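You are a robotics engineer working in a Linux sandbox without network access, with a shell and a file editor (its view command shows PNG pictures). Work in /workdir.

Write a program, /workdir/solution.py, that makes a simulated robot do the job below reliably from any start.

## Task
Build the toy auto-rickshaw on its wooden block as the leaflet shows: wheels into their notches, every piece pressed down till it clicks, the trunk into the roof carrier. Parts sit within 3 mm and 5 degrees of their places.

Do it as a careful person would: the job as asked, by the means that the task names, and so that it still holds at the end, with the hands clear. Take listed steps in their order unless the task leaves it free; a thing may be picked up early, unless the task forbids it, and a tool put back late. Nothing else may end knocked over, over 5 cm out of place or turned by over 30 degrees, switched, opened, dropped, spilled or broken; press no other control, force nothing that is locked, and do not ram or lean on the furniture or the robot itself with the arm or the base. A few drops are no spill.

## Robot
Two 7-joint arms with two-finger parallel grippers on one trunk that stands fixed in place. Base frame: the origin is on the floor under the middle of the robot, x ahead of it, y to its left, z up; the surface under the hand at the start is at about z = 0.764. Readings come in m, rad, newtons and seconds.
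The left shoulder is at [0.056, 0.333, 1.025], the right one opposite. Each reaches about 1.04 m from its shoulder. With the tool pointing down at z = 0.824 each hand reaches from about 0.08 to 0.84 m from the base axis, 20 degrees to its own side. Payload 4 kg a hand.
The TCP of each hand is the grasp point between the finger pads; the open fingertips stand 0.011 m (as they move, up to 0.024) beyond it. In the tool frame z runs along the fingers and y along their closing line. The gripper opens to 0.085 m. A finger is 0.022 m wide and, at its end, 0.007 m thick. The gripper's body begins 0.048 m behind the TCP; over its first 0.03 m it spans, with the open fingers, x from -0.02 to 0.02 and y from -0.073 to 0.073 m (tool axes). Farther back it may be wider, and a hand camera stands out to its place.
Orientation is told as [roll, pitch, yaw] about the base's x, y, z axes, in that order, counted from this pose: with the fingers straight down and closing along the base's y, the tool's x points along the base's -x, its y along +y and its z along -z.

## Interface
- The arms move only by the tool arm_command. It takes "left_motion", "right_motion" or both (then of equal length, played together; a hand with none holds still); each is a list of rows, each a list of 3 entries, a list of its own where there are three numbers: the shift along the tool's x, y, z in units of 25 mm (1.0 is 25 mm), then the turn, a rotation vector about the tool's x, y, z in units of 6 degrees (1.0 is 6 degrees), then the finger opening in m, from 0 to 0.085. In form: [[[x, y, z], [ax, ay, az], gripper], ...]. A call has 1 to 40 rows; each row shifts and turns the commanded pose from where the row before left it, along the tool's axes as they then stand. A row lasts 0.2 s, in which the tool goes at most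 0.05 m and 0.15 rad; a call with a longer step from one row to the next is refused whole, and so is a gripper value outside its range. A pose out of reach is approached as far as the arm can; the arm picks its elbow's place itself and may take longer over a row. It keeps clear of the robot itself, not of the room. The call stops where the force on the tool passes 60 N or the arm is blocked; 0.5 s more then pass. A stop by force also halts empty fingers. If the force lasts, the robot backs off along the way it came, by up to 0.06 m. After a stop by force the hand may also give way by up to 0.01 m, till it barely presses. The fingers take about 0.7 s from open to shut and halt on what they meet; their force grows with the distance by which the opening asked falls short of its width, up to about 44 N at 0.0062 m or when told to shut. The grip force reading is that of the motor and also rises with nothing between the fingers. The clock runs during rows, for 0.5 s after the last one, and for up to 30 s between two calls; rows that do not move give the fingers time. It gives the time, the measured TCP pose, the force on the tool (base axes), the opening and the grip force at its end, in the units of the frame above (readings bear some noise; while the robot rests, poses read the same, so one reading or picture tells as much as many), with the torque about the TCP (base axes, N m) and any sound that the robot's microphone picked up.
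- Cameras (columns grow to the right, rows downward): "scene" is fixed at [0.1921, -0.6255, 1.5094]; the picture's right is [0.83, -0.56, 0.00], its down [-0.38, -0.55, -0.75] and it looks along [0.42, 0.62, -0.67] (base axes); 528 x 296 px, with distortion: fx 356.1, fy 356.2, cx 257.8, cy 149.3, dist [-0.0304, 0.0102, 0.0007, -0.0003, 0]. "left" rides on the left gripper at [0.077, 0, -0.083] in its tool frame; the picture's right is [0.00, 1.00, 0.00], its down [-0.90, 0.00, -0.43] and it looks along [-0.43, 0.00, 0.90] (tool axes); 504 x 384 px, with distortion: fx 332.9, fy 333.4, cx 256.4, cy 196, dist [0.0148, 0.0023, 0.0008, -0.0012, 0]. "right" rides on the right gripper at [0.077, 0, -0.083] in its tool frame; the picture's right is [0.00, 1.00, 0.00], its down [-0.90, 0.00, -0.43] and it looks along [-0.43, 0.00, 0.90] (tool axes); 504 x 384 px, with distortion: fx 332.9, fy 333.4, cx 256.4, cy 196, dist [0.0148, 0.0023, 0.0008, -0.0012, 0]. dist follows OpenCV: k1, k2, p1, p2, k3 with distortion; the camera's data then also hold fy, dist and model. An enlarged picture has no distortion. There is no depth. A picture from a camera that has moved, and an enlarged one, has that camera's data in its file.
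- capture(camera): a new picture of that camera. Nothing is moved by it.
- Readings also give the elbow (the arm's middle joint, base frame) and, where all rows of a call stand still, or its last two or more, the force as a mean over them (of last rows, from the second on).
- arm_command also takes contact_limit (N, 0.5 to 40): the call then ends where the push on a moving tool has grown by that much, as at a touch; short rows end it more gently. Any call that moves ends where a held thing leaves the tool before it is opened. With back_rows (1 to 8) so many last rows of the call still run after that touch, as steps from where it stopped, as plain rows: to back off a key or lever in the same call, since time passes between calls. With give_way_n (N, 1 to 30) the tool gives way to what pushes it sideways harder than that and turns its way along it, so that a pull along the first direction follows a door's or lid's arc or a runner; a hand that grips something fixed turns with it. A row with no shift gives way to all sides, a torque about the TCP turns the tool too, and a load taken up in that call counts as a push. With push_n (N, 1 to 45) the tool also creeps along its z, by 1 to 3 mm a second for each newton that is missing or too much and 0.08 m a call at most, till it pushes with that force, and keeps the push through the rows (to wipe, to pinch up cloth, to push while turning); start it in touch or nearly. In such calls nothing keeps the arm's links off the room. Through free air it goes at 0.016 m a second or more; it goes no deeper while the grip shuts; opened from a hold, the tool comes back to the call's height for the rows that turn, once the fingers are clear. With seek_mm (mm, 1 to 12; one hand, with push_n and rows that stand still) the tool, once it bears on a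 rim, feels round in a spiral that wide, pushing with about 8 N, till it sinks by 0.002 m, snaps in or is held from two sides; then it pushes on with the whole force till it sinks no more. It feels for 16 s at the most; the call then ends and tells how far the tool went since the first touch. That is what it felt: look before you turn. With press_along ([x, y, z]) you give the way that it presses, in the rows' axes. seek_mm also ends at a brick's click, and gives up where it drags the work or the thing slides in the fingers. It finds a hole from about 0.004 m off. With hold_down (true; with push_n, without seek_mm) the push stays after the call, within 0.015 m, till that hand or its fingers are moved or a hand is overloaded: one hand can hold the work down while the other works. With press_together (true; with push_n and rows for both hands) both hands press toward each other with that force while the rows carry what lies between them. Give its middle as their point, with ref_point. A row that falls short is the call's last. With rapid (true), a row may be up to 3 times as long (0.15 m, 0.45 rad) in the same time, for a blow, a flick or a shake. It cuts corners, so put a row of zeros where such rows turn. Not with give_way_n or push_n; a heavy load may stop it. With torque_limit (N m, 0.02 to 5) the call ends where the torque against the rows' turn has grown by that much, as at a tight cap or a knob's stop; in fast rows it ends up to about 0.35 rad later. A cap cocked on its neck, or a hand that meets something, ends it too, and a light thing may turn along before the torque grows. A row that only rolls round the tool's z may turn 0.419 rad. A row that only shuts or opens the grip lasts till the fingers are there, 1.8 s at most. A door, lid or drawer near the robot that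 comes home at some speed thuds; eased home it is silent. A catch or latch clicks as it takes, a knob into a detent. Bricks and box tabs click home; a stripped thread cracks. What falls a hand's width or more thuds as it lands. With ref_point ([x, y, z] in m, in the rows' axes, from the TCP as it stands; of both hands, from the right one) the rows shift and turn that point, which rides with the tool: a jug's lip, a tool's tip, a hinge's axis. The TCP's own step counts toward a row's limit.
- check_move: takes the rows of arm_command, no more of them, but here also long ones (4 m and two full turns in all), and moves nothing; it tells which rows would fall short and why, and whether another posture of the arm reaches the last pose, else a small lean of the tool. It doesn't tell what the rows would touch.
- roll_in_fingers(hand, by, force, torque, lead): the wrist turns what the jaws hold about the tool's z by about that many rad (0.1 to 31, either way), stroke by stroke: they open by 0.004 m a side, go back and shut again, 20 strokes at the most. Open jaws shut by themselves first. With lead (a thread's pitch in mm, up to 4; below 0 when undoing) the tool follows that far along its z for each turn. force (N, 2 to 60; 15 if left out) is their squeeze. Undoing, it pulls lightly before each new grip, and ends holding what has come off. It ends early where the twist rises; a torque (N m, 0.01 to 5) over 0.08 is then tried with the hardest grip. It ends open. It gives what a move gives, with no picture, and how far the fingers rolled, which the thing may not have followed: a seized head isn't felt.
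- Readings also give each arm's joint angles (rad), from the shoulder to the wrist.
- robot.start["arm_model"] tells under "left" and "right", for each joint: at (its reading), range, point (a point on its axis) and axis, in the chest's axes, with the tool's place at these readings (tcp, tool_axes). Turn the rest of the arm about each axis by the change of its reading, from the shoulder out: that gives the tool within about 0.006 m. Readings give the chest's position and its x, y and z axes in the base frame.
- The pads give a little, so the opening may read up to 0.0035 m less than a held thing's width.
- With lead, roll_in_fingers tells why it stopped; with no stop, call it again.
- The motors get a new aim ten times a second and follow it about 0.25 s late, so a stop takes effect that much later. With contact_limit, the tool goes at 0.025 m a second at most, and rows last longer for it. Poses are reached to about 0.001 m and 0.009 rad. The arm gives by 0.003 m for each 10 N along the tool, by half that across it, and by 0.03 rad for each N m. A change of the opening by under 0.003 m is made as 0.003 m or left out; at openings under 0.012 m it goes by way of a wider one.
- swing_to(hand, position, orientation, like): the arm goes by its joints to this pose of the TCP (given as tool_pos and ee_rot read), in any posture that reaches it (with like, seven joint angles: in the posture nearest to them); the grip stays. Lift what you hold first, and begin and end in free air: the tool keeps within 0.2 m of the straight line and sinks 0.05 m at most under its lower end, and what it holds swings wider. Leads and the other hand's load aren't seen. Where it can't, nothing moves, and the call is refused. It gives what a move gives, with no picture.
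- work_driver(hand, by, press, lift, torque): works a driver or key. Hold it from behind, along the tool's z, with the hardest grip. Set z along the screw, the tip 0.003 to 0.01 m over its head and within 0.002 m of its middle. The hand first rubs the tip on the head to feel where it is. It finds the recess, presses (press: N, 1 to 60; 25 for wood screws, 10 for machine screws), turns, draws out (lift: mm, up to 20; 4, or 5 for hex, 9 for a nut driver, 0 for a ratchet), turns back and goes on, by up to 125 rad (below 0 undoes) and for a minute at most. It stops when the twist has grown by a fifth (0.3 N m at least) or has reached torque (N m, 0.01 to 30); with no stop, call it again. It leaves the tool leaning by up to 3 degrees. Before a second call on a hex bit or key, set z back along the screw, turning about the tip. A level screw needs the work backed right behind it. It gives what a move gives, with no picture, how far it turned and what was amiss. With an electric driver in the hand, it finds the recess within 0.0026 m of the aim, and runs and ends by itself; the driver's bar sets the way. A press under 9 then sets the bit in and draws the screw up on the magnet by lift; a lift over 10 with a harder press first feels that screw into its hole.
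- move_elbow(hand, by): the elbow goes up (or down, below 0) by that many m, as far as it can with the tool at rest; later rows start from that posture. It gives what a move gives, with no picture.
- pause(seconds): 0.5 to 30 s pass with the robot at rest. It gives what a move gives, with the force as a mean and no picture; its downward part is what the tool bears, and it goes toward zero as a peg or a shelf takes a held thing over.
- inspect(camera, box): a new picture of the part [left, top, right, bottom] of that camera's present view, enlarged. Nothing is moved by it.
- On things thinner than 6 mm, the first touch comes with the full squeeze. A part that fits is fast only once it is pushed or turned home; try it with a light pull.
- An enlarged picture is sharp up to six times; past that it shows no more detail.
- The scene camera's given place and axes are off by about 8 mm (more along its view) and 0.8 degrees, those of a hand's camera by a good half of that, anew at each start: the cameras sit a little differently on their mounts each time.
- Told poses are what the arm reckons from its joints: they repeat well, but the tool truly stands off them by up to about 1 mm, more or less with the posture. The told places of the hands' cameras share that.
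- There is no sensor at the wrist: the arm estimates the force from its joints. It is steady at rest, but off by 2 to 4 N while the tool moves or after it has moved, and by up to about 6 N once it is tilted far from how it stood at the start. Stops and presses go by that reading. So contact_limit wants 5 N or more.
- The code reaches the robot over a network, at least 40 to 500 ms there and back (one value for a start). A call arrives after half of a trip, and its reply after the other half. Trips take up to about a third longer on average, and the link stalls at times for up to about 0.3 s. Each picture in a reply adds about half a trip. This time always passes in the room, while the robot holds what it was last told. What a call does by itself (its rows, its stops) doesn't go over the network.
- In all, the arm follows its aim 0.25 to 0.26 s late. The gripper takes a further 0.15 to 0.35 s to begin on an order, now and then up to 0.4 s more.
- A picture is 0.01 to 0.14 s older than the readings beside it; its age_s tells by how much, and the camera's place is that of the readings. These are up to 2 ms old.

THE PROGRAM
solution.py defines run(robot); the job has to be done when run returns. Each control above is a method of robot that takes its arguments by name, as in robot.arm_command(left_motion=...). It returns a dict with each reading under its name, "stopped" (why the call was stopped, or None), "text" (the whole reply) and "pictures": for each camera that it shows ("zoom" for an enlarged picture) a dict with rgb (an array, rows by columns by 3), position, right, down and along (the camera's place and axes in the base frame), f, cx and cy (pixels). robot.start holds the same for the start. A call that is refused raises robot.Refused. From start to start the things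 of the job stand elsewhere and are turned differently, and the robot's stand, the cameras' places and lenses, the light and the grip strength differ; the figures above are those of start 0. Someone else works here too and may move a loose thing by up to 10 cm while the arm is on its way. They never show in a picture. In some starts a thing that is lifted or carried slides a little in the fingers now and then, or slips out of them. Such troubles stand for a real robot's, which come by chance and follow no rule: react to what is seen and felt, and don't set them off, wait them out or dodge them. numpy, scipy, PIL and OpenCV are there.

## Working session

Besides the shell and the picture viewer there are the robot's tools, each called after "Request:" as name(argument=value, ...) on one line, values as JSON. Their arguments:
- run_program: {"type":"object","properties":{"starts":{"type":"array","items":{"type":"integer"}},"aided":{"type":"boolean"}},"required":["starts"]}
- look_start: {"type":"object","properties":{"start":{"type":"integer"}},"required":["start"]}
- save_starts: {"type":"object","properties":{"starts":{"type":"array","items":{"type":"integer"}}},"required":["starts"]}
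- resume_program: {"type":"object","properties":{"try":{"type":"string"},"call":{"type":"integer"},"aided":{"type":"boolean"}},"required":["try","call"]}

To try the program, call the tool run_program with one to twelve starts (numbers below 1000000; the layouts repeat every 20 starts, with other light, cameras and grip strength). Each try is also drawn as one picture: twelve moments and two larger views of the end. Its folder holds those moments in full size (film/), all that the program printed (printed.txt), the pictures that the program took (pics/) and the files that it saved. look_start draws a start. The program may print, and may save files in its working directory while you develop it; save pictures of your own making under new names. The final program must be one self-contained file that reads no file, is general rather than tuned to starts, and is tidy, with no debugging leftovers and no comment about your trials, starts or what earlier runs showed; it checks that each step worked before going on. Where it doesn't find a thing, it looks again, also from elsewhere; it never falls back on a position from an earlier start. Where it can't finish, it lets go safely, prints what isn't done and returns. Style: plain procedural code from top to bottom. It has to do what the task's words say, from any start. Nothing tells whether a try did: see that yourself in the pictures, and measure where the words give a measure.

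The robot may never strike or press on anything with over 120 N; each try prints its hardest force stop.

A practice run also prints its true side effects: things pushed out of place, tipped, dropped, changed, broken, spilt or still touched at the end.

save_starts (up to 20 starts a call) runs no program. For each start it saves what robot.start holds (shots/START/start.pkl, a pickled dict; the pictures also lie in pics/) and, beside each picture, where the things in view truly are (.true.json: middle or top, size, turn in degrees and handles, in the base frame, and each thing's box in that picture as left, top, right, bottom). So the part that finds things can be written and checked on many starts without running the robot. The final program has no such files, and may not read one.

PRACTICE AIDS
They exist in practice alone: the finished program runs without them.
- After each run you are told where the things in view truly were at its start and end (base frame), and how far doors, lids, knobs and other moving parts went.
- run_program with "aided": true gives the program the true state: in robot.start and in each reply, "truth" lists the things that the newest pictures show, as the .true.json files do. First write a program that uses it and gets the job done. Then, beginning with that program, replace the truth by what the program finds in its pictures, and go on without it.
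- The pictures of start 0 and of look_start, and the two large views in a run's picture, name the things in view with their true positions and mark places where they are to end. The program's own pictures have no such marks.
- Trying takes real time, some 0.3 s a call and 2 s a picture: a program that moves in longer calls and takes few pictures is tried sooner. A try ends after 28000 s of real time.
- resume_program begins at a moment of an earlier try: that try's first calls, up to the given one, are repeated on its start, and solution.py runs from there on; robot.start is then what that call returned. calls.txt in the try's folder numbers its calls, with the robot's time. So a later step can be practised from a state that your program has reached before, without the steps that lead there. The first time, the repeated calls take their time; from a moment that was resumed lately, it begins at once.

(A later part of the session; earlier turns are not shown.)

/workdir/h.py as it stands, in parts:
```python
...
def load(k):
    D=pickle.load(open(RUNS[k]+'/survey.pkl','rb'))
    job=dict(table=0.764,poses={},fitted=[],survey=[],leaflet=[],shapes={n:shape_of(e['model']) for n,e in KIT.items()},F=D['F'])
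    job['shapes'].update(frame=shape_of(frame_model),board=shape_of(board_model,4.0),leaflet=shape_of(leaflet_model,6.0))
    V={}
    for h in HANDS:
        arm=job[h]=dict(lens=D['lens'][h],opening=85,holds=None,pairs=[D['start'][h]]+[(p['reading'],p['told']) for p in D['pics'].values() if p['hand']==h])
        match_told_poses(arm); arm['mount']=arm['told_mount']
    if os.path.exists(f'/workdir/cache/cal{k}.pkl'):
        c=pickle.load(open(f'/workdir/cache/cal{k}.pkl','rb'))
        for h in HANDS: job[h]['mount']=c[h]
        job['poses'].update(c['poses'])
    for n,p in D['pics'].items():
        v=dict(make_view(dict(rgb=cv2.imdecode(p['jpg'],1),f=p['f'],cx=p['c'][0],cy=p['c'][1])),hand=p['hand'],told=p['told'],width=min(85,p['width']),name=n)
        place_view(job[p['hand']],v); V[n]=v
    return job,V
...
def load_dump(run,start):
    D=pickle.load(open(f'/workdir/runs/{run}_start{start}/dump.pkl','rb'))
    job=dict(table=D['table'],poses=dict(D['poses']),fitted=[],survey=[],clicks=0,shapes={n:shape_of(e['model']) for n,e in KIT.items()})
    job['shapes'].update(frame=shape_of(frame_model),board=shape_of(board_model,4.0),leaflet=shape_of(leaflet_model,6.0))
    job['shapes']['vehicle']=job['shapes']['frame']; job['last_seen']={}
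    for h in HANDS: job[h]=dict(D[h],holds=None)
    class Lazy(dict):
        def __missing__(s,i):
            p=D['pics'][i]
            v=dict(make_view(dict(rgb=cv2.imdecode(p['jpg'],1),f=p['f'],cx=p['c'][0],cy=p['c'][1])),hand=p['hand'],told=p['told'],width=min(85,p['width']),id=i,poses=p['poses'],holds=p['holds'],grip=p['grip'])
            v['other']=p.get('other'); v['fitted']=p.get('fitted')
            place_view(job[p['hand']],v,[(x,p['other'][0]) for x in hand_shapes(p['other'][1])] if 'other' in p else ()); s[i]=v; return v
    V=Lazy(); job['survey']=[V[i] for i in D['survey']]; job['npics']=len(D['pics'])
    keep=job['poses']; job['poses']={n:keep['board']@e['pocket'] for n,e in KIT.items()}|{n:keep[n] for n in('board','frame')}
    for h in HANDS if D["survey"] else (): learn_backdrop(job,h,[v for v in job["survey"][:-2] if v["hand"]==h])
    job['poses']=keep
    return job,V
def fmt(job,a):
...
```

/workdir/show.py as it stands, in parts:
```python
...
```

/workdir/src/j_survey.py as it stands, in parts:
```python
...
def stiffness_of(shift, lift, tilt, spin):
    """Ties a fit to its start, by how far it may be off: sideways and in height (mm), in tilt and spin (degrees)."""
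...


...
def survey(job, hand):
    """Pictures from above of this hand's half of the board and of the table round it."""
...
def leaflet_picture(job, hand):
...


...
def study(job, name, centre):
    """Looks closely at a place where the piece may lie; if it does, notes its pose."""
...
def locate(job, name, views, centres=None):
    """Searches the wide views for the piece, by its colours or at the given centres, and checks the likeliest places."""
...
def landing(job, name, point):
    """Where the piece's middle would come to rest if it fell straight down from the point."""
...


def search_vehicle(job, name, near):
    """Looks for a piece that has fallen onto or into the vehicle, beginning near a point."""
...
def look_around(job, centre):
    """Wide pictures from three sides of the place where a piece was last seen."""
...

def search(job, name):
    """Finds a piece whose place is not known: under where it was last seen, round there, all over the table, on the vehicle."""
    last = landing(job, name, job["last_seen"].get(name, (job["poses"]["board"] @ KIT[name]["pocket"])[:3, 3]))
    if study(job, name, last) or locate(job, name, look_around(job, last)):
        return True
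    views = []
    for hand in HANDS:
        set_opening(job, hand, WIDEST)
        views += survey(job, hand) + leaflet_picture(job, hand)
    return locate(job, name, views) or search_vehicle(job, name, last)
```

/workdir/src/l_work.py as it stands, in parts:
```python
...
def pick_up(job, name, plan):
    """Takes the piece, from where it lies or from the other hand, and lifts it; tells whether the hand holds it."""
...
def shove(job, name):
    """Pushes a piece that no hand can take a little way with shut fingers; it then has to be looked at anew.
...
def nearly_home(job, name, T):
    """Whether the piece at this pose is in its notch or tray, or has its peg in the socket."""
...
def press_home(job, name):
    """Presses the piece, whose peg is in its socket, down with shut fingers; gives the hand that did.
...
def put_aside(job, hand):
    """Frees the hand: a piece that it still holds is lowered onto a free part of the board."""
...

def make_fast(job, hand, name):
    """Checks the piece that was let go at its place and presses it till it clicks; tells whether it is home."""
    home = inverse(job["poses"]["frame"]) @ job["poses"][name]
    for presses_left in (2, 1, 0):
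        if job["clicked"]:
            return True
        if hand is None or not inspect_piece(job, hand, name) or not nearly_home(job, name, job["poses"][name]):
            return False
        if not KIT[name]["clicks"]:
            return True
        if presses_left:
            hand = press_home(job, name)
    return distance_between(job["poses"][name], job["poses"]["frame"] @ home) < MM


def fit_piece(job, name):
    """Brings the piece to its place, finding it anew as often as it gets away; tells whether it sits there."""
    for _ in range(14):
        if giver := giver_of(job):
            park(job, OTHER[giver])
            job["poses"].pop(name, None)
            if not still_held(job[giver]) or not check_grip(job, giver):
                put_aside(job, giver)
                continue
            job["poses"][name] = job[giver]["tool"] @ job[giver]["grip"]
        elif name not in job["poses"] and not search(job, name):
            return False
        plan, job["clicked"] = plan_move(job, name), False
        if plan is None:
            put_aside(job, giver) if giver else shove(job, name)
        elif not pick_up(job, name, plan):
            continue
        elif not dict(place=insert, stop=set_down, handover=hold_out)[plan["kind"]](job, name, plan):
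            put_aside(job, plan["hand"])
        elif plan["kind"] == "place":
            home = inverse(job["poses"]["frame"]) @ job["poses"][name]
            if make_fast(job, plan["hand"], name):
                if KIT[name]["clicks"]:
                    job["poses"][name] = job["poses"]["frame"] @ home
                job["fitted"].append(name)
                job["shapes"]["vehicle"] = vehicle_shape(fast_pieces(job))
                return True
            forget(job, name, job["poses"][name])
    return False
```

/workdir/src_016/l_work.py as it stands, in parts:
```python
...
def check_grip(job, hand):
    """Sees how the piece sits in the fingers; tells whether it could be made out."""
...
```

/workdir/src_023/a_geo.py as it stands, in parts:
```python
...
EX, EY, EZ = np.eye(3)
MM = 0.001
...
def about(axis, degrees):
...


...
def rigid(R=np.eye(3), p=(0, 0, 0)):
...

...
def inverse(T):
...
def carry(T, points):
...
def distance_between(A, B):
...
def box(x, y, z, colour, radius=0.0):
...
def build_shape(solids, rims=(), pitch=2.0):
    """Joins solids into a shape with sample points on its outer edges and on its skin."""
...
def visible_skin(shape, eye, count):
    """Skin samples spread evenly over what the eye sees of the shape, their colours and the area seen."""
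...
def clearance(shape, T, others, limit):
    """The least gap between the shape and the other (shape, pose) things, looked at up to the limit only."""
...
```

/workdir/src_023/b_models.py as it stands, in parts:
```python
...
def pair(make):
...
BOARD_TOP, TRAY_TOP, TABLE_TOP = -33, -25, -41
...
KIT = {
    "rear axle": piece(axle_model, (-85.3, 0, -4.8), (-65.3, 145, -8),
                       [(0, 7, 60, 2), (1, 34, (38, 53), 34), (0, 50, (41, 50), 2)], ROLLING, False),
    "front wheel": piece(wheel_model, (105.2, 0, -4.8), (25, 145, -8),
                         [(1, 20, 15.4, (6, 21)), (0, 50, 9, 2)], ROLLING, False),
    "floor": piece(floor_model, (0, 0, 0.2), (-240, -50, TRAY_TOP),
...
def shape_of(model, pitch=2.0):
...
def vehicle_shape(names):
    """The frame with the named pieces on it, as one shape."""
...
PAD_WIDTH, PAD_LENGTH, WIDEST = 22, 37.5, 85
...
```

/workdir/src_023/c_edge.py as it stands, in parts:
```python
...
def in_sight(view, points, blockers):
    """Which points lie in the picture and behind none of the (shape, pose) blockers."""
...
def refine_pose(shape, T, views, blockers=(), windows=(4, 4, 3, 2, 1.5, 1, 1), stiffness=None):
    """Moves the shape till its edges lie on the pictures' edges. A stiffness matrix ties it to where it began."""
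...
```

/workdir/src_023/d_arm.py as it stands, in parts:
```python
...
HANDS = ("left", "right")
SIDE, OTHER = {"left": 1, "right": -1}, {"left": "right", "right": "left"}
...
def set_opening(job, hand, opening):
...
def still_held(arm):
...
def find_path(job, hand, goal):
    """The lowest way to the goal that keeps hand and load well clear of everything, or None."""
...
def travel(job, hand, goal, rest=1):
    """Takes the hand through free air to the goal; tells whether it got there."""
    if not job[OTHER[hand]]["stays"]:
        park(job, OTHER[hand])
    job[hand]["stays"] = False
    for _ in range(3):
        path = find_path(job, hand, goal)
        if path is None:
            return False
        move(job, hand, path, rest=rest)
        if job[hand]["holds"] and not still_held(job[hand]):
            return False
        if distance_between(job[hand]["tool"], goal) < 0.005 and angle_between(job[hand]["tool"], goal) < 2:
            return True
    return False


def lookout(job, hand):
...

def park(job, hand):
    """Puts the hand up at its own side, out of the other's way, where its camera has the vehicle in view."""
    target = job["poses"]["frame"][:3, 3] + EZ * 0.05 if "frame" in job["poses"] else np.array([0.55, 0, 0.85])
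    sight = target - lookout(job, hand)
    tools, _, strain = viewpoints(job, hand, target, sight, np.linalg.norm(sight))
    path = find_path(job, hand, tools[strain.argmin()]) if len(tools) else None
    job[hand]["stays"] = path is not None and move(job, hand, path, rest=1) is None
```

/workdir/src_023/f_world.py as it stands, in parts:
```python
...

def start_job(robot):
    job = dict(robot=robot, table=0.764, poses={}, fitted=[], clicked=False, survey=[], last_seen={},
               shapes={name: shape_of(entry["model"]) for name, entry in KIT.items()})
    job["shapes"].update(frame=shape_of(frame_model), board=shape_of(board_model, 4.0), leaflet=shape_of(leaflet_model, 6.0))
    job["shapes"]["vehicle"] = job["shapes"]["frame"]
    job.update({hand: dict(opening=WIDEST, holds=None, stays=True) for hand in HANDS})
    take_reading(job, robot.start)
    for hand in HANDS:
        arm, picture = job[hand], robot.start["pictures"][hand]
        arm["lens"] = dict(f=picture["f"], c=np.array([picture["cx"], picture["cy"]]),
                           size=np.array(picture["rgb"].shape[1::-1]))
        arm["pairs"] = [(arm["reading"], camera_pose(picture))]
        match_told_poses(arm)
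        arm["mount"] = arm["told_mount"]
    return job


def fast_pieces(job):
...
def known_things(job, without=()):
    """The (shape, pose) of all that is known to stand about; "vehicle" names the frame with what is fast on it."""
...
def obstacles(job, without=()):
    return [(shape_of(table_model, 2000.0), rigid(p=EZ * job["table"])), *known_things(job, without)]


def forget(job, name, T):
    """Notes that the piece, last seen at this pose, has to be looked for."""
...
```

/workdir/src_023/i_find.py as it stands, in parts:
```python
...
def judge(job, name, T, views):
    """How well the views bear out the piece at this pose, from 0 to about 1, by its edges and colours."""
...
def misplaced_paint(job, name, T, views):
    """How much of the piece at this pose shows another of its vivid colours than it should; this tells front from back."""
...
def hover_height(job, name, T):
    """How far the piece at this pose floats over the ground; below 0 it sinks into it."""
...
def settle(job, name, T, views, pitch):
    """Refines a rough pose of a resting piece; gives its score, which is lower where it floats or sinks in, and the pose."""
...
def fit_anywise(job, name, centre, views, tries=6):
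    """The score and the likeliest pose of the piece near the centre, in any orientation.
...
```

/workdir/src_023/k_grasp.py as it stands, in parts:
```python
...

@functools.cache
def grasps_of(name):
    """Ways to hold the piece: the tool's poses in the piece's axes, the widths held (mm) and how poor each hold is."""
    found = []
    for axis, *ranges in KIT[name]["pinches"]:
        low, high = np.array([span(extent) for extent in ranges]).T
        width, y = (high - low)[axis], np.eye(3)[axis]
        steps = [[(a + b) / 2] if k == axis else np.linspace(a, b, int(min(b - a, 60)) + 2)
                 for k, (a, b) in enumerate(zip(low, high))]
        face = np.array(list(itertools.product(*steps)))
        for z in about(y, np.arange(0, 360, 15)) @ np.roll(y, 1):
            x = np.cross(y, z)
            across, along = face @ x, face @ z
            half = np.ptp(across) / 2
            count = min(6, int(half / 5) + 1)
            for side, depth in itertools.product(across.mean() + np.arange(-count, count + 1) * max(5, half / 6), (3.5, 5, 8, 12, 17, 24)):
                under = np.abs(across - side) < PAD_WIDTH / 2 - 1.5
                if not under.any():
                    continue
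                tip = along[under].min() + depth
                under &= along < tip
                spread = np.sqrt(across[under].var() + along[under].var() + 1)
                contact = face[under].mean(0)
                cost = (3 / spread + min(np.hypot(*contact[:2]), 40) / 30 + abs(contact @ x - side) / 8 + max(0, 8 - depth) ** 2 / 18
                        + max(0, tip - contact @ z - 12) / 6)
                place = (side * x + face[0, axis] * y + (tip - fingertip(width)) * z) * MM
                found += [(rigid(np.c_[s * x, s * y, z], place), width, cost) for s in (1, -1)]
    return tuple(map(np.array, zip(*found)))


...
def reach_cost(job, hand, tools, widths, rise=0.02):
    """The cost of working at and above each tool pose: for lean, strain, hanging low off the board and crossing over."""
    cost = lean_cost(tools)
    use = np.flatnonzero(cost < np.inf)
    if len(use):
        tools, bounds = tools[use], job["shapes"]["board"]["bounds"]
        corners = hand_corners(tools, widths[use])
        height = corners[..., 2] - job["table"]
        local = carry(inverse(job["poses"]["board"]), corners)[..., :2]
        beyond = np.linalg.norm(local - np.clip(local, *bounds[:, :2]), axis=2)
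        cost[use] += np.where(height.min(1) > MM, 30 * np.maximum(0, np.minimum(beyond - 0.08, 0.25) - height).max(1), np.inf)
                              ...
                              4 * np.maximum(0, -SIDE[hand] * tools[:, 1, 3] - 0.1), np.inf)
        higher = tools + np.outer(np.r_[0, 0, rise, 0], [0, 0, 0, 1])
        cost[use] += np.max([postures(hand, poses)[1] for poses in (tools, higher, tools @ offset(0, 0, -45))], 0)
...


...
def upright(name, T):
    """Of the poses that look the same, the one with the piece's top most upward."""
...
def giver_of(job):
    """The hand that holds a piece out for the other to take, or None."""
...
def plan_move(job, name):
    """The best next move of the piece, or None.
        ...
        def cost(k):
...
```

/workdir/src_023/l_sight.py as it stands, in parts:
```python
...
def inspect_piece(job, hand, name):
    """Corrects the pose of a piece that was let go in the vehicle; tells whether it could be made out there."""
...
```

```bash
cd /workdir && export OMP_NUM_THREADS=1 && cat > t36.py <<'E'
from h import *
import h as H
import warnings; warnings.filterwarnings('ignore')
job,V=load_dump('023',164)
B=job['poses']['board']; name='rear axle'; shape=job['shapes'][name]
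job['poses']=dict(V[49]['poses']); print(list(job['poses']))
T=B@rigid(about(EZ,175.8),np.array([25.6,136.2,-8])*MM)
for ids in ((49,50,51),(52,53,54),(68,69,70)):
    vs=[V[i] for i in ids]
    print(ids,[round(judge(job,name,T,[v]),2) for v in vs],'hover %.1f'%(hover_height(job,name,T)/MM),'gap %.1f'%(clearance(shape,T,known_things(job,[name,'board','leaflet']),0.05)/MM))
    s,U=settle(job,name,T,vs,0.0018); print('  settle %.2f'%s,fmt(job,U),'judge %.2f'%judge(job,name,U,vs),'mis %.2f'%misplaced_paint(job,name,U,vs),hover_height(job,name,U)/MM,clearance(shape,U,known_things(job,[name,'board','leaflet']),0.05)/MM)
    s,U=fit_anywise(job,name,T[:3,3],vs,10); print('  any %.2f'%s,fmt(job,upright(name,U)))
print(fmt(job,job['poses']['front wheel']))
E
python t36.py
```

```text
['frame', 'board', 'floor', 'headlamp', 'driver seat', 'handlebar', 'rear shell', 'cowl', 'windscreen', 'right door', 'left door', 'canopy', 'trunk', 'leaflet', 'front wheel', 'mudguard', 'passenger seat', 'roof carrier']
(49, 50, 51) [np.float64(0.59), np.float64(0.55), np.float64(0.73)] hover 0.0 gap -7.5
  settle 0.34 <25.8 136.1 -7.9|-0.2 -10.5 176.2> judge 0.64 mis 0.04 -0.006054486841766682 -7.423554239136128
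  any 0.34 <25.8 136.1 -7.9|-0.2 4.7 176.2>
(52, 53, 54) [np.float64(0.58), np.float64(0.59), np.float64(0.65)] hover 0.0 gap -7.5
  settle 0.33 <25.5 136.4 -7.9|0.1 -1.7 176.0> judge 0.62 mis 0.03 0.012539727532789868 -7.455556638495675
  any 0.33 <25.5 136.4 -7.9|0.1 -1.7 176.0>
(68, 69, 70) [np.float64(0.64), np.float64(0.57), np.float64(0.63)] hover 0.0 gap -7.5
  settle 0.35 <25.6 136.2 -7.6|-0.1 -11.2 176.1> judge 0.65 mis 0.03 0.36689073209161815 -7.491065154110584
  any 0.34 <25.6 136.2 -7.6|-0.1 -2.7 176.1>
<19.6 84.0 -7.5|0.0 13.5 66.8>
```

```bash
cd /workdir && export OMP_NUM_THREADS=1 && python - <<'E'
def sub(f,*pairs):
    s=open('src/'+f).read()
    for a,b in pairs:
        assert s.count(a)==1,(f,a,s.count(a))
        s=s.replace(a,b)
    open('src/'+f,'w').write(s)
sub('f_world.py',
('''def start_job(robot):''','''@functools.cache
def keep_out_zones():
    """Room beside and behind the board (in its axes) where other household things may stand."""
    zones = [box(2000, (480, 900), (TABLE_TOP, 260), "wood"),
             *pair(lambda s: box((s * 520, s * 1000), (160, 480), (TABLE_TOP, 130), "wood")),
             *pair(lambda s: box((s * 660, s * 1000), (-100, 160), (TABLE_TOP, 150), "wood"))]
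    return [build_shape([zone], pitch=2000.0) for zone in zones]


def start_job(robot):'''),
('dict(opening=WIDEST, holds=None, stays=True)','dict(opening=WIDEST, holds=None, stays=True, shunned=[])'),
('''    return [(shape_of(table_model, 2000.0), rigid(p=EZ * job["table"])), *known_things(job, without)]''',
'''    zones = [(zone, job["poses"]["board"]) for zone in keep_out_zones()] if job["poses"] else []
    return [(shape_of(table_model, 2000.0), rigid(p=EZ * job["table"])), *zones, *known_things(job, without)]'''))
sub('d_arm.py',
('''    if not job[OTHER[hand]]["stays"]:
        park(job, OTHER[hand])
    job[hand]["stays"] = False
    for _ in range(3):
        path = find_path(job, hand, goal)
        if path is None:
''','''    other = OTHER[hand]
    if not job[other]["stays"]:
        park(job, other)
    job[hand]["stays"] = False
    for _ in range(3):
        path = find_path(job, hand, goal)
        if path is None and np.linalg.norm(job[other]["tool"][:3, 3] - lookout(job, other)) < 0.15:
            park(job, other, 0.2)
            path = find_path(job, hand, goal)
        if path is None:
'''),
('def park(job, hand):','def park(job, hand, farther=0):'),
('sight = target - lookout(job, hand)','sight = target - lookout(job, hand) - EY * SIDE[hand] * farther'))
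sub('k_grasp.py',
('max(0, 8 - depth) ** 2 / 18','max(0, 12 - depth) ** 2 / 60'),
('''for lean, strain, hanging low off the board and crossing over."""''','''for lean, strain, hanging low off the board, crossing over
    and being like a pose that has just failed."""'''),
('''        higher = tools + np.outer''','''        for failed in job[hand]["shunned"]:
            change = np.abs(inverse(failed) @ tools - np.eye(4))
            cost[use] += 1.5 * (change < [0.35, 0.35, 0.35, 0.02]).all((1, 2))
        higher = tools + np.outer'''))
s=open('src/j_survey.py').read()
s=s[:s.index('def search(job, name):')]+'''def recheck(job, views):
    """Forgets the loose pieces that the views should show but don't, for a falling piece may have knocked them away."""
    for name in [name for name in KIT if name in job["poses"] and name not in job["fitted"]]:
        shape, T, others = job["shapes"][name], job["poses"][name], known_things(job, [name])
        skins = [visible_skin(shape, carry(inverse(T), view["T"][:3, 3]), 60)[0] for view in views]
        showing = [view for view, skin in zip(views, skins) if in_sight(view, carry(T, skin), others).mean() > 0.7]
        found = refine_pose(shape, T, showing, others, (3, 2, 1.5, 1), stiffness_of(2, 0.3, 0.2, 1))
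        if showing and judge(job, name, found, showing) < 0.3:
            forget(job, name, T)


def search(job, name):
    """Finds a piece whose place is not known: under where it was last seen, round there, all over the table, on the vehicle."""
    last = landing(job, name, job["last_seen"].get(name, (job["poses"]["board"] @ KIT[name]["pocket"])[:3, 3]))
    views = look_around(job, last)
    recheck(job, views)
    if study(job, name, last) or locate(job, name, views):
        return True
    views = []
    for hand in HANDS:
        set_opening(job, hand, WIDEST)
        views += survey(job, hand) + leaflet_picture(job, hand)
    recheck(job, views)
    return locate(job, name, views) or search_vehicle(job, name, last)


def recover(job, name):
    """Searches for the piece and for the others that turn out to have moved; tells whether the piece was found."""
    known = list(job["poses"])
    for _ in range(2):
        if name not in job["poses"]:
            search(job, name)
        for other in [other for other in known if other not in job["poses"]]:
            known.remove(other)
            search(job, other)
    return name in job["poses"]
'''
open('src/j_survey.py','w').write(s)
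s=open('src/l_work.py').read()
s=s[:s.index('def fit_piece(job, name):')]+'''def carry_out(job, name, plan):
    """Makes the planned move; tells whether the piece is home. Tool poses at which it fails are shunned from then on."""
    hand, start = plan["hand"], job["poses"][name] @ plan["lean"]
    job["clicked"] = False
    if not pick_up(job, name, plan):
        job[hand]["shunned"].append(start @ plan["grasp"])
    elif not dict(place=insert, stop=set_down, handover=hold_out)[plan["kind"]](job, name, plan):
        if still_held(job[hand]):
            job[hand]["shunned"].append(plan["end"] @ plan["grasp"])
        put_aside(job, hand)
    elif plan["kind"] == "place":
        return make_fast(job, hand, name)
    return False


def fit_piece(job, name):
    """Brings the piece to its place, finding it anew as often as it gets away; tells whether it sits there."""
    for hand in HANDS:
        job[hand]["shunned"] = []
    for _ in range(14):
        if giver := giver_of(job):
            park(job, OTHER[giver])
            job["poses"].pop(name, None)
            if not still_held(job[giver]) or not check_grip(job, giver):
                put_aside(job, giver)
                continue
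            job["poses"][name] = job[giver]["tool"] @ job[giver]["grip"]
        elif not recover(job, name):
            return False
        plan = plan_move(job, name)
        if plan is None and giver:
            put_aside(job, giver)
        elif plan is None:
            shove(job, name)
        elif carry_out(job, name, plan):
            job["fitted"].append(name)
            job["shapes"]["vehicle"] = vehicle_shape(fast_pieces(job))
            return True
    return False
'''
old=s[s.index('def make_fast('):s.index('def carry_out(')]
s=s.replace(old,'''def make_fast(job, hand, name):
    """Checks the piece that was let go at its place and presses it till it clicks; tells whether it is home."""
    home = inverse(job["poses"]["frame"]) @ job["poses"][name]
    seated = job["clicked"]
    for presses_left in (2, 1, 0):
        if seated or hand is None or not inspect_piece(job, hand, name) or not nearly_home(job, name, job["poses"][name]):
            break
        if not KIT[name]["clicks"]:
            return True
        if presses_left:
            hand = press_home(job, name)
            seated = job["clicked"]
        else:
            seated = distance_between(job["poses"][name], job["poses"]["frame"] @ home) < MM
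    if seated:
        job["poses"][name] = job["poses"]["frame"] @ home
    else:
        forget(job, name, job["poses"][name])
    return seated


''')
open('src/l_work.py','w').write(s)
s=open('h.py').read().replace("job[h]=dict(D[h],holds=None)","job[h]=dict(D[h],holds=None,shunned=[])").replace("opening=85,holds=None,","opening=85,holds=None,shunned=[],")
open('h.py','w').write(s)
E
grep -n "def build_shape" -A3 src/a_geo.py; grep -n "def visible_skin" -A12 src/a_geo.py; cat res.sh; cat x_res*.py 2>/dev/null | head -40
cat > t37.py <<'E'
from h import *
import h as H, re
import warnings; warnings.filterwarnings('ignore')
# recheck scores on look_around views of past runs
_j=H.judge
def jj(job,name,T,views):
    s=_j(job,name,T,views); print('%s:%.2f(%d)'%(name,s,len(views)),end=' '); return s
H.judge=jj
for run,st,ids in (('023',164,(36,37,38)),('023',164,(46,47,48)),('023',164,range(58,68))):
    job,V=load_dump(run,st); job['poses']=dict(V[ids[0]]['poses']); job['fitted']=V[ids[0]]['fitted']
    t=time.time(); recheck(job,[V[i] for i in ids]); print('\n ->',list(job['last_seen']),'%.1fs'%(time.time()-t))
E
python t37.py; python t35.py | sed -n 12p
```

```text
145:def build_shape(solids, rims=(), pitch=2.0):
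146-    """Joins solids into a shape with sample points on its outer edges and on its skin."""
147-    planes = [s["planes"] - [0, 0, 0, s["radius"]] for s in solids]
148-    shape = dict(planes=np.vstack(planes), first=np.cumsum([0] + [len(p) for p in planes[:-1]]),
231:def visible_skin(shape, eye, count):
232-    """Skin samples spread evenly over what the eye sees of the shape, their colours and the area seen."""
233-    s = shape["skin"]
234-    facing = np.flatnonzero((unit(eye - s["p"]) * s["n"]).sum(1) > s["lot"])
235-    tried = facing[:2 * count]
236-    use = tried[~hidden(shape, eye, s["p"][tried])]
237-    return s["p"][use[:count]], s["colour"][use[:count]], len(facing) * len(use) / max(len(tried), 1) * s["area"]
238-
239-
240-def clearance(shape, T, others, limit):
241-    """The least gap between the shape and the other (shape, pose) things, looked at up to the limit only."""
242-    gap = limit
243-    middle = carry(T, shape["middle"])
#!/bin/bash
# usage: res.sh run_start piece until [extra.py] -> builds a resume program, prints the call number
echo "RES=('$1','${2// /_}'); UNTIL='$3'" > x_cfg.py; ./build.sh x_dev.py x_cfg.py x_res.py $4; grep "== $2" runs/$1/log.txt
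def run(robot):
    job=pickle.load(open('/workdir/runs/%s/ck_%s.pkl'%RES,'rb')); base=pickle.load(open('/workdir/runs/%s/base.pkl'%RES[0],'rb'))
    job.update(robot=robot,survey=[],shapes={name: shape_of(entry["model"]) for name, entry in KIT.items()})
    job["shapes"].update(frame=shape_of(frame_model), board=shape_of(board_model, 4.0), leaflet=shape_of(leaflet_model, 6.0),vehicle=vehicle_shape(fast_pieces(job)))
    for h in HANDS: job[h]['evidence']=base[h].astype(np.float32)
    _job[0]=job
    try:
        if 'before' in globals(): before(job)
        for name in itertools.chain(*STEPS):
            if not fit_piece(job,name) or name==UNTIL: break
    except Exception: log('CRASH'); traceback.print_exc(file=_log); _log.flush()
    log('END fitted',len(job['fitted'])); dump(job)
front wheel:0.38(2) floor:0.77(2) mudguard:0.76(1) headlamp:0.56(2) driver seat:0.81(1) passenger seat:0.60(1) handlebar:0.68(2) cowl:0.58(1) windscreen:0.46(1) right door:0.60(1) roof carrier:0.81(1) 
 -> [] 0.4s
front wheel:0.07(3) floor:0.77(1) mudguard:0.73(2) headlamp:0.54(3) driver seat:0.64(1) passenger seat:0.59(1) handlebar:0.66(3) roof carrier:0.56(1) 
 -> ['front wheel'] 0.4s
front wheel:0.09(6) floor:0.87(4) mudguard:0.80(4) headlamp:0.55(5) driver seat:0.71(4) passenger seat:0.79(2) handlebar:0.65(6) rear shell:0.64(3) cowl:0.65(4) windscreen:0.49(3) right door:0.51(3) left door:0.52(3) canopy:0.76(2) roof carrier:0.75(5) trunk:0.70(2) 
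 -> ['front wheel'] 1.4s
True
```

```bash
cd /workdir && cat build.sh && ./build.sh x_dev.py && python -c "import ast,sys;ast.parse(open('solution.py').read());print('ok')" && wc -l src/*.py solution.py && cat src/x_dev.py 2>/dev/null || cat x_dev.py
```

```text
#!/bin/bash
# usage: build.sh [extra files] -> solution.py
cd /workdir; python - "$@" <<'PY'
import glob,sys
open('solution.py','w').write('\n\n\n'.join(open(f).read().strip('\n') for f in sorted(glob.glob('src/*.py'))+sys.argv[1:])+'\n')
PY
ok
    17 src/0_head.py
   254 src/a_geo.py
   243 src/b_models.py
   114 src/c_edge.py
   204 src/d_arm.py
    77 src/e_cam.py
    60 src/f_colour.py
    68 src/f_world.py
    96 src/g_scan.py
    76 src/h_cal.py
   159 src/i_find.py
   238 src/j_survey.py
   347 src/k_grasp.py
   122 src/l_sight.py
   317 src/l_work.py
    26 src/m_run.py
  2553 solution.py
  4971 total
import pickle,time,traceback,sys,os,warnings
warnings.filterwarnings("ignore","Gimbal")
CAP=2300
_log=open('log.txt','w'); _t0=time.time(); _store=[]; _job=[None]; _depth=[0]
def _fmt(a):
    if isinstance(a,np.ndarray):
        if a.shape==(4,4):
            B=_job[0]['poses'].get('board',np.eye(4)) if _job[0] else np.eye(4); D=inverse(B)@a
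            return '<%.1f %.1f %.1f|%.1f %.1f %.1f>'%(*D[:3,3]*1000,*Rotation.from_matrix(D[:3,:3]).as_euler('xyz',degrees=True))
        return str(np.round(a,3).tolist()) if a.size<=7 else 'arr%s'%(a.shape,)
    if isinstance(a,dict): return '' if 'poses' in a else 'v%d'%a['id'] if 'id' in a else '{%s}'%' '.join('%s:%s'%(k,_fmt(v)) for k,v in a.items()) if len(a)<10 else 'dict'
    if isinstance(a,(list,tuple)): return '['+' '.join(_fmt(x) for x in a[:8])+']'
    if isinstance(a,(float,np.floating)): return '%.3g'%a
    return str(a)[:150]
def log(*a): print('%4.0f'%(_job[0] or {}).get('clock',0),' '*_depth[0]+' '.join(_fmt(x) for x in a),file=_log,flush=True)
def _trace(name):
    f=globals()[name]
    def g(*a,**k):
        _depth[0]+=1; t=time.process_time()
        try: r=f(*a,**k)
        finally: _depth[0]-=1
        log(name,*a,*k.values(),'->',r,'(%.0fs)'%(time.process_time()-t) if time.process_time()-t>2 else ''); return r
    globals()[name]=g
_enlarge=enlarge
def enlarge(job,hand,corners):
    v=_enlarge(job,hand,corners); v['id']=len(_store)
    _store.append(dict(jpg=cv2.imencode('.jpg',v['rgb'],[cv2.IMWRITE_JPEG_QUALITY,96,cv2.IMWRITE_JPEG_SAMPLING_FACTOR,cv2.IMWRITE_JPEG_SAMPLING_FACTOR_444])[1],f=v['f'],c=v['c'],told=v['told'],hand=hand,width=v['width'],poses=dict(job['poses']),holds=job[hand]['holds'],grip=job[hand].get('grip'),clock=job.get('clock'),other=(job[OTHER[hand]]['tool'],job[OTHER[hand]]['width'],job[OTHER[hand]]['holds'],job[OTHER[hand]].get('grip')),fitted=list(job['fitted'])))
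    job['calls']+=1
    return v
_take_reading=take_reading
def take_reading(job,reply):
    _job[0]=job; job['clock']=reply.get('clock',0); job['calls']=job.get('calls',-1)+1
    job['text']=reply.get('text','')
    if reply.get('stopped') or 'heard' in job['text']: log('  !',str(reply.get('stopped') or '')[:130],*[l for l in job['text'].split('\n') if 'heard' in l])
    if 'truth' in reply: job['truth']=reply['truth']
    return _take_reading(job,reply)
def dump(job):
    keep=lambda arm:{k:v for k,v in arm.items() if k!='evidence'}
    pickle.dump(dict(pics=_store,poses=job['poses'],table=job['table'],fitted=job['fitted'],survey=[v['id'] for v in job['survey']],**{h:keep(job[h]) for h in HANDS}),open('dump.pkl','wb'))

def _d(A,B):
    D=inverse(A)@B; return '(%.1f %.1f %.1f|%.1f %.1f %.1f)'%(*D[:3,3]*1000,*np.degrees(rotation_vector(D[:3,:3])))
def _wrap(name):
    def deco(w):
        f=globals()[name]; globals()[name]=lambda *a,**k: w(f,*a,**k)
    return deco
def _short(name):
    @_wrap(name)
    def _(f,job,*a):
        _depth[0]+=1
        try: r=f(job,*a)
        finally: _depth[0]-=1
        log(name,a[0] if a else '','->',r); return r
_notes=[]
@_wrap('follow')
def _(f,job,name,T,views,*a,**k):
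    r=f(job,name,T,views,*a,**k); who=sys._getframe(2).f_code.co_name
    if name=='vehicle': _notes.append('%s%d %.2f%s'%(views[0]['hand'][0],views[0]['id'],r[0],'(%.1f %.1f %.1f)'%tuple((inverse(T)@r[1])[:3,3]*1000)))
    else: log(who,*views,'%.2f'%r[0],_d(T,r[1]),*(['|',*_notes] if _notes else [])); _notes.clear()
    return r
@_wrap('plan_move')
def _(f,job,name):
    if job['clock']>CAP: raise RuntimeError('time cap')
    t=time.process_time(); p=f(job,name); tl=lambda T:np.degrees(np.arccos(np.clip(-T[2,2],-1,1)))
    if p is None: log('PLAN',name,job['poses'][name],'NONE'); return p
    T=job['poses'][name]; tip=carry(p['grasp'],EZ*fingertip(p['width'])*MM)/MM
    log('PLAN',name,T,'%s w%.0f come%.0f go%.0f tilt %.0f>%.0f tip(%.0f %.0f %.0f) lean%.0f'%(p['hand'][0],p['width'],p['come'],p.get('go',0),tl(T@p['lean']@p['grasp']),tl(p['end']@p['grasp']),*tip,angle_between(p['lean'],np.eye(4))),*([p['kind'].upper(),p['end']] if p['kind']!='place' else []),'%.0fs'%(time.process_time()-t)); return p
@_wrap('move')
def _(f,job,hand,poses,*a,**k):
    arm=job[hand]; r=f(job,hand,poses,*a,**k); who=sys._getframe(2).f_code.co_name
    if who in('lower','push_down') or 'push_n' in k or (r and who!='travel'):
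        held=inverse(job['poses']['frame'])@arm['tool']@(arm['grip'] if arm['holds'] else offset(0,0,fingertip(0)))
        if arm['holds']: held=shifted(held,-KIT[arm['holds']]['place'][:3,3])
        log(who,{a:b for a,b in k.items() if a in('contact_limit','push_n')},'at',np.round(held[:3,3]*1000,1),'F',np.round(arm['force'],1),'w%.1f'%arm['width'],job['text'][:200].replace('\n',' ') if 'push_n' in k else '')
    return r
_find_path=find_path
def find_path(job,hand,goal):
    r=_find_path(job,hand,goal)
    if r is None: log('NOPATH',hand,job[hand]['tool'],goal)
    return r
for _n in 'get_bearings locate search pick_up insert set_down hold_out press_home put_aside fit_piece'.split(): _short(_n)
@_wrap('study')
def _(f,job,name,centre):
    n=len(_store); r=f(job,name,centre); log('study',name,'v%d..'%n,r,job.get('score'),job['poses'].get(name)); return r
@_wrap('fit_anywise')
def _(f,job,*a):
    r=f(job,*a); job['score']=r[0]; return r
@_wrap('build')
def _(f,job):
    try: f(job)
    except Exception: log('CRASH'); traceback.print_exc(file=_log); _log.flush()
    log('END fitted',len(job['fitted']),'calls',job['calls'],'pics',len(_store),'real %.0f'%(time.time()-_t0)); dump(job)

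@_wrap('fit_piece')
def _(f,job,name):
    if name in job['fitted']: return True
    if not os.path.exists('base.pkl'): pickle.dump({h:job[h]['evidence'].astype(np.float16) for h in HANDS},open('base.pkl','wb'))
    state={k:({a:b for a,b in v.items() if a!='evidence'} if k in HANDS else v) for k,v in job.items() if k not in('robot','shapes','survey','truth')}
    pickle.dump(state,open('ck_%s.pkl'%name.replace(' ','_'),'wb')); log('==',name,'call',job['calls'],'frame',np.round(job['poses']['frame'][:3,3]*1000,1).tolist())
    return f(job,name)

@_wrap('plan_shove')
def _(f,job,name):
    r=f(job,name); log('SHOVE',r); return r
```

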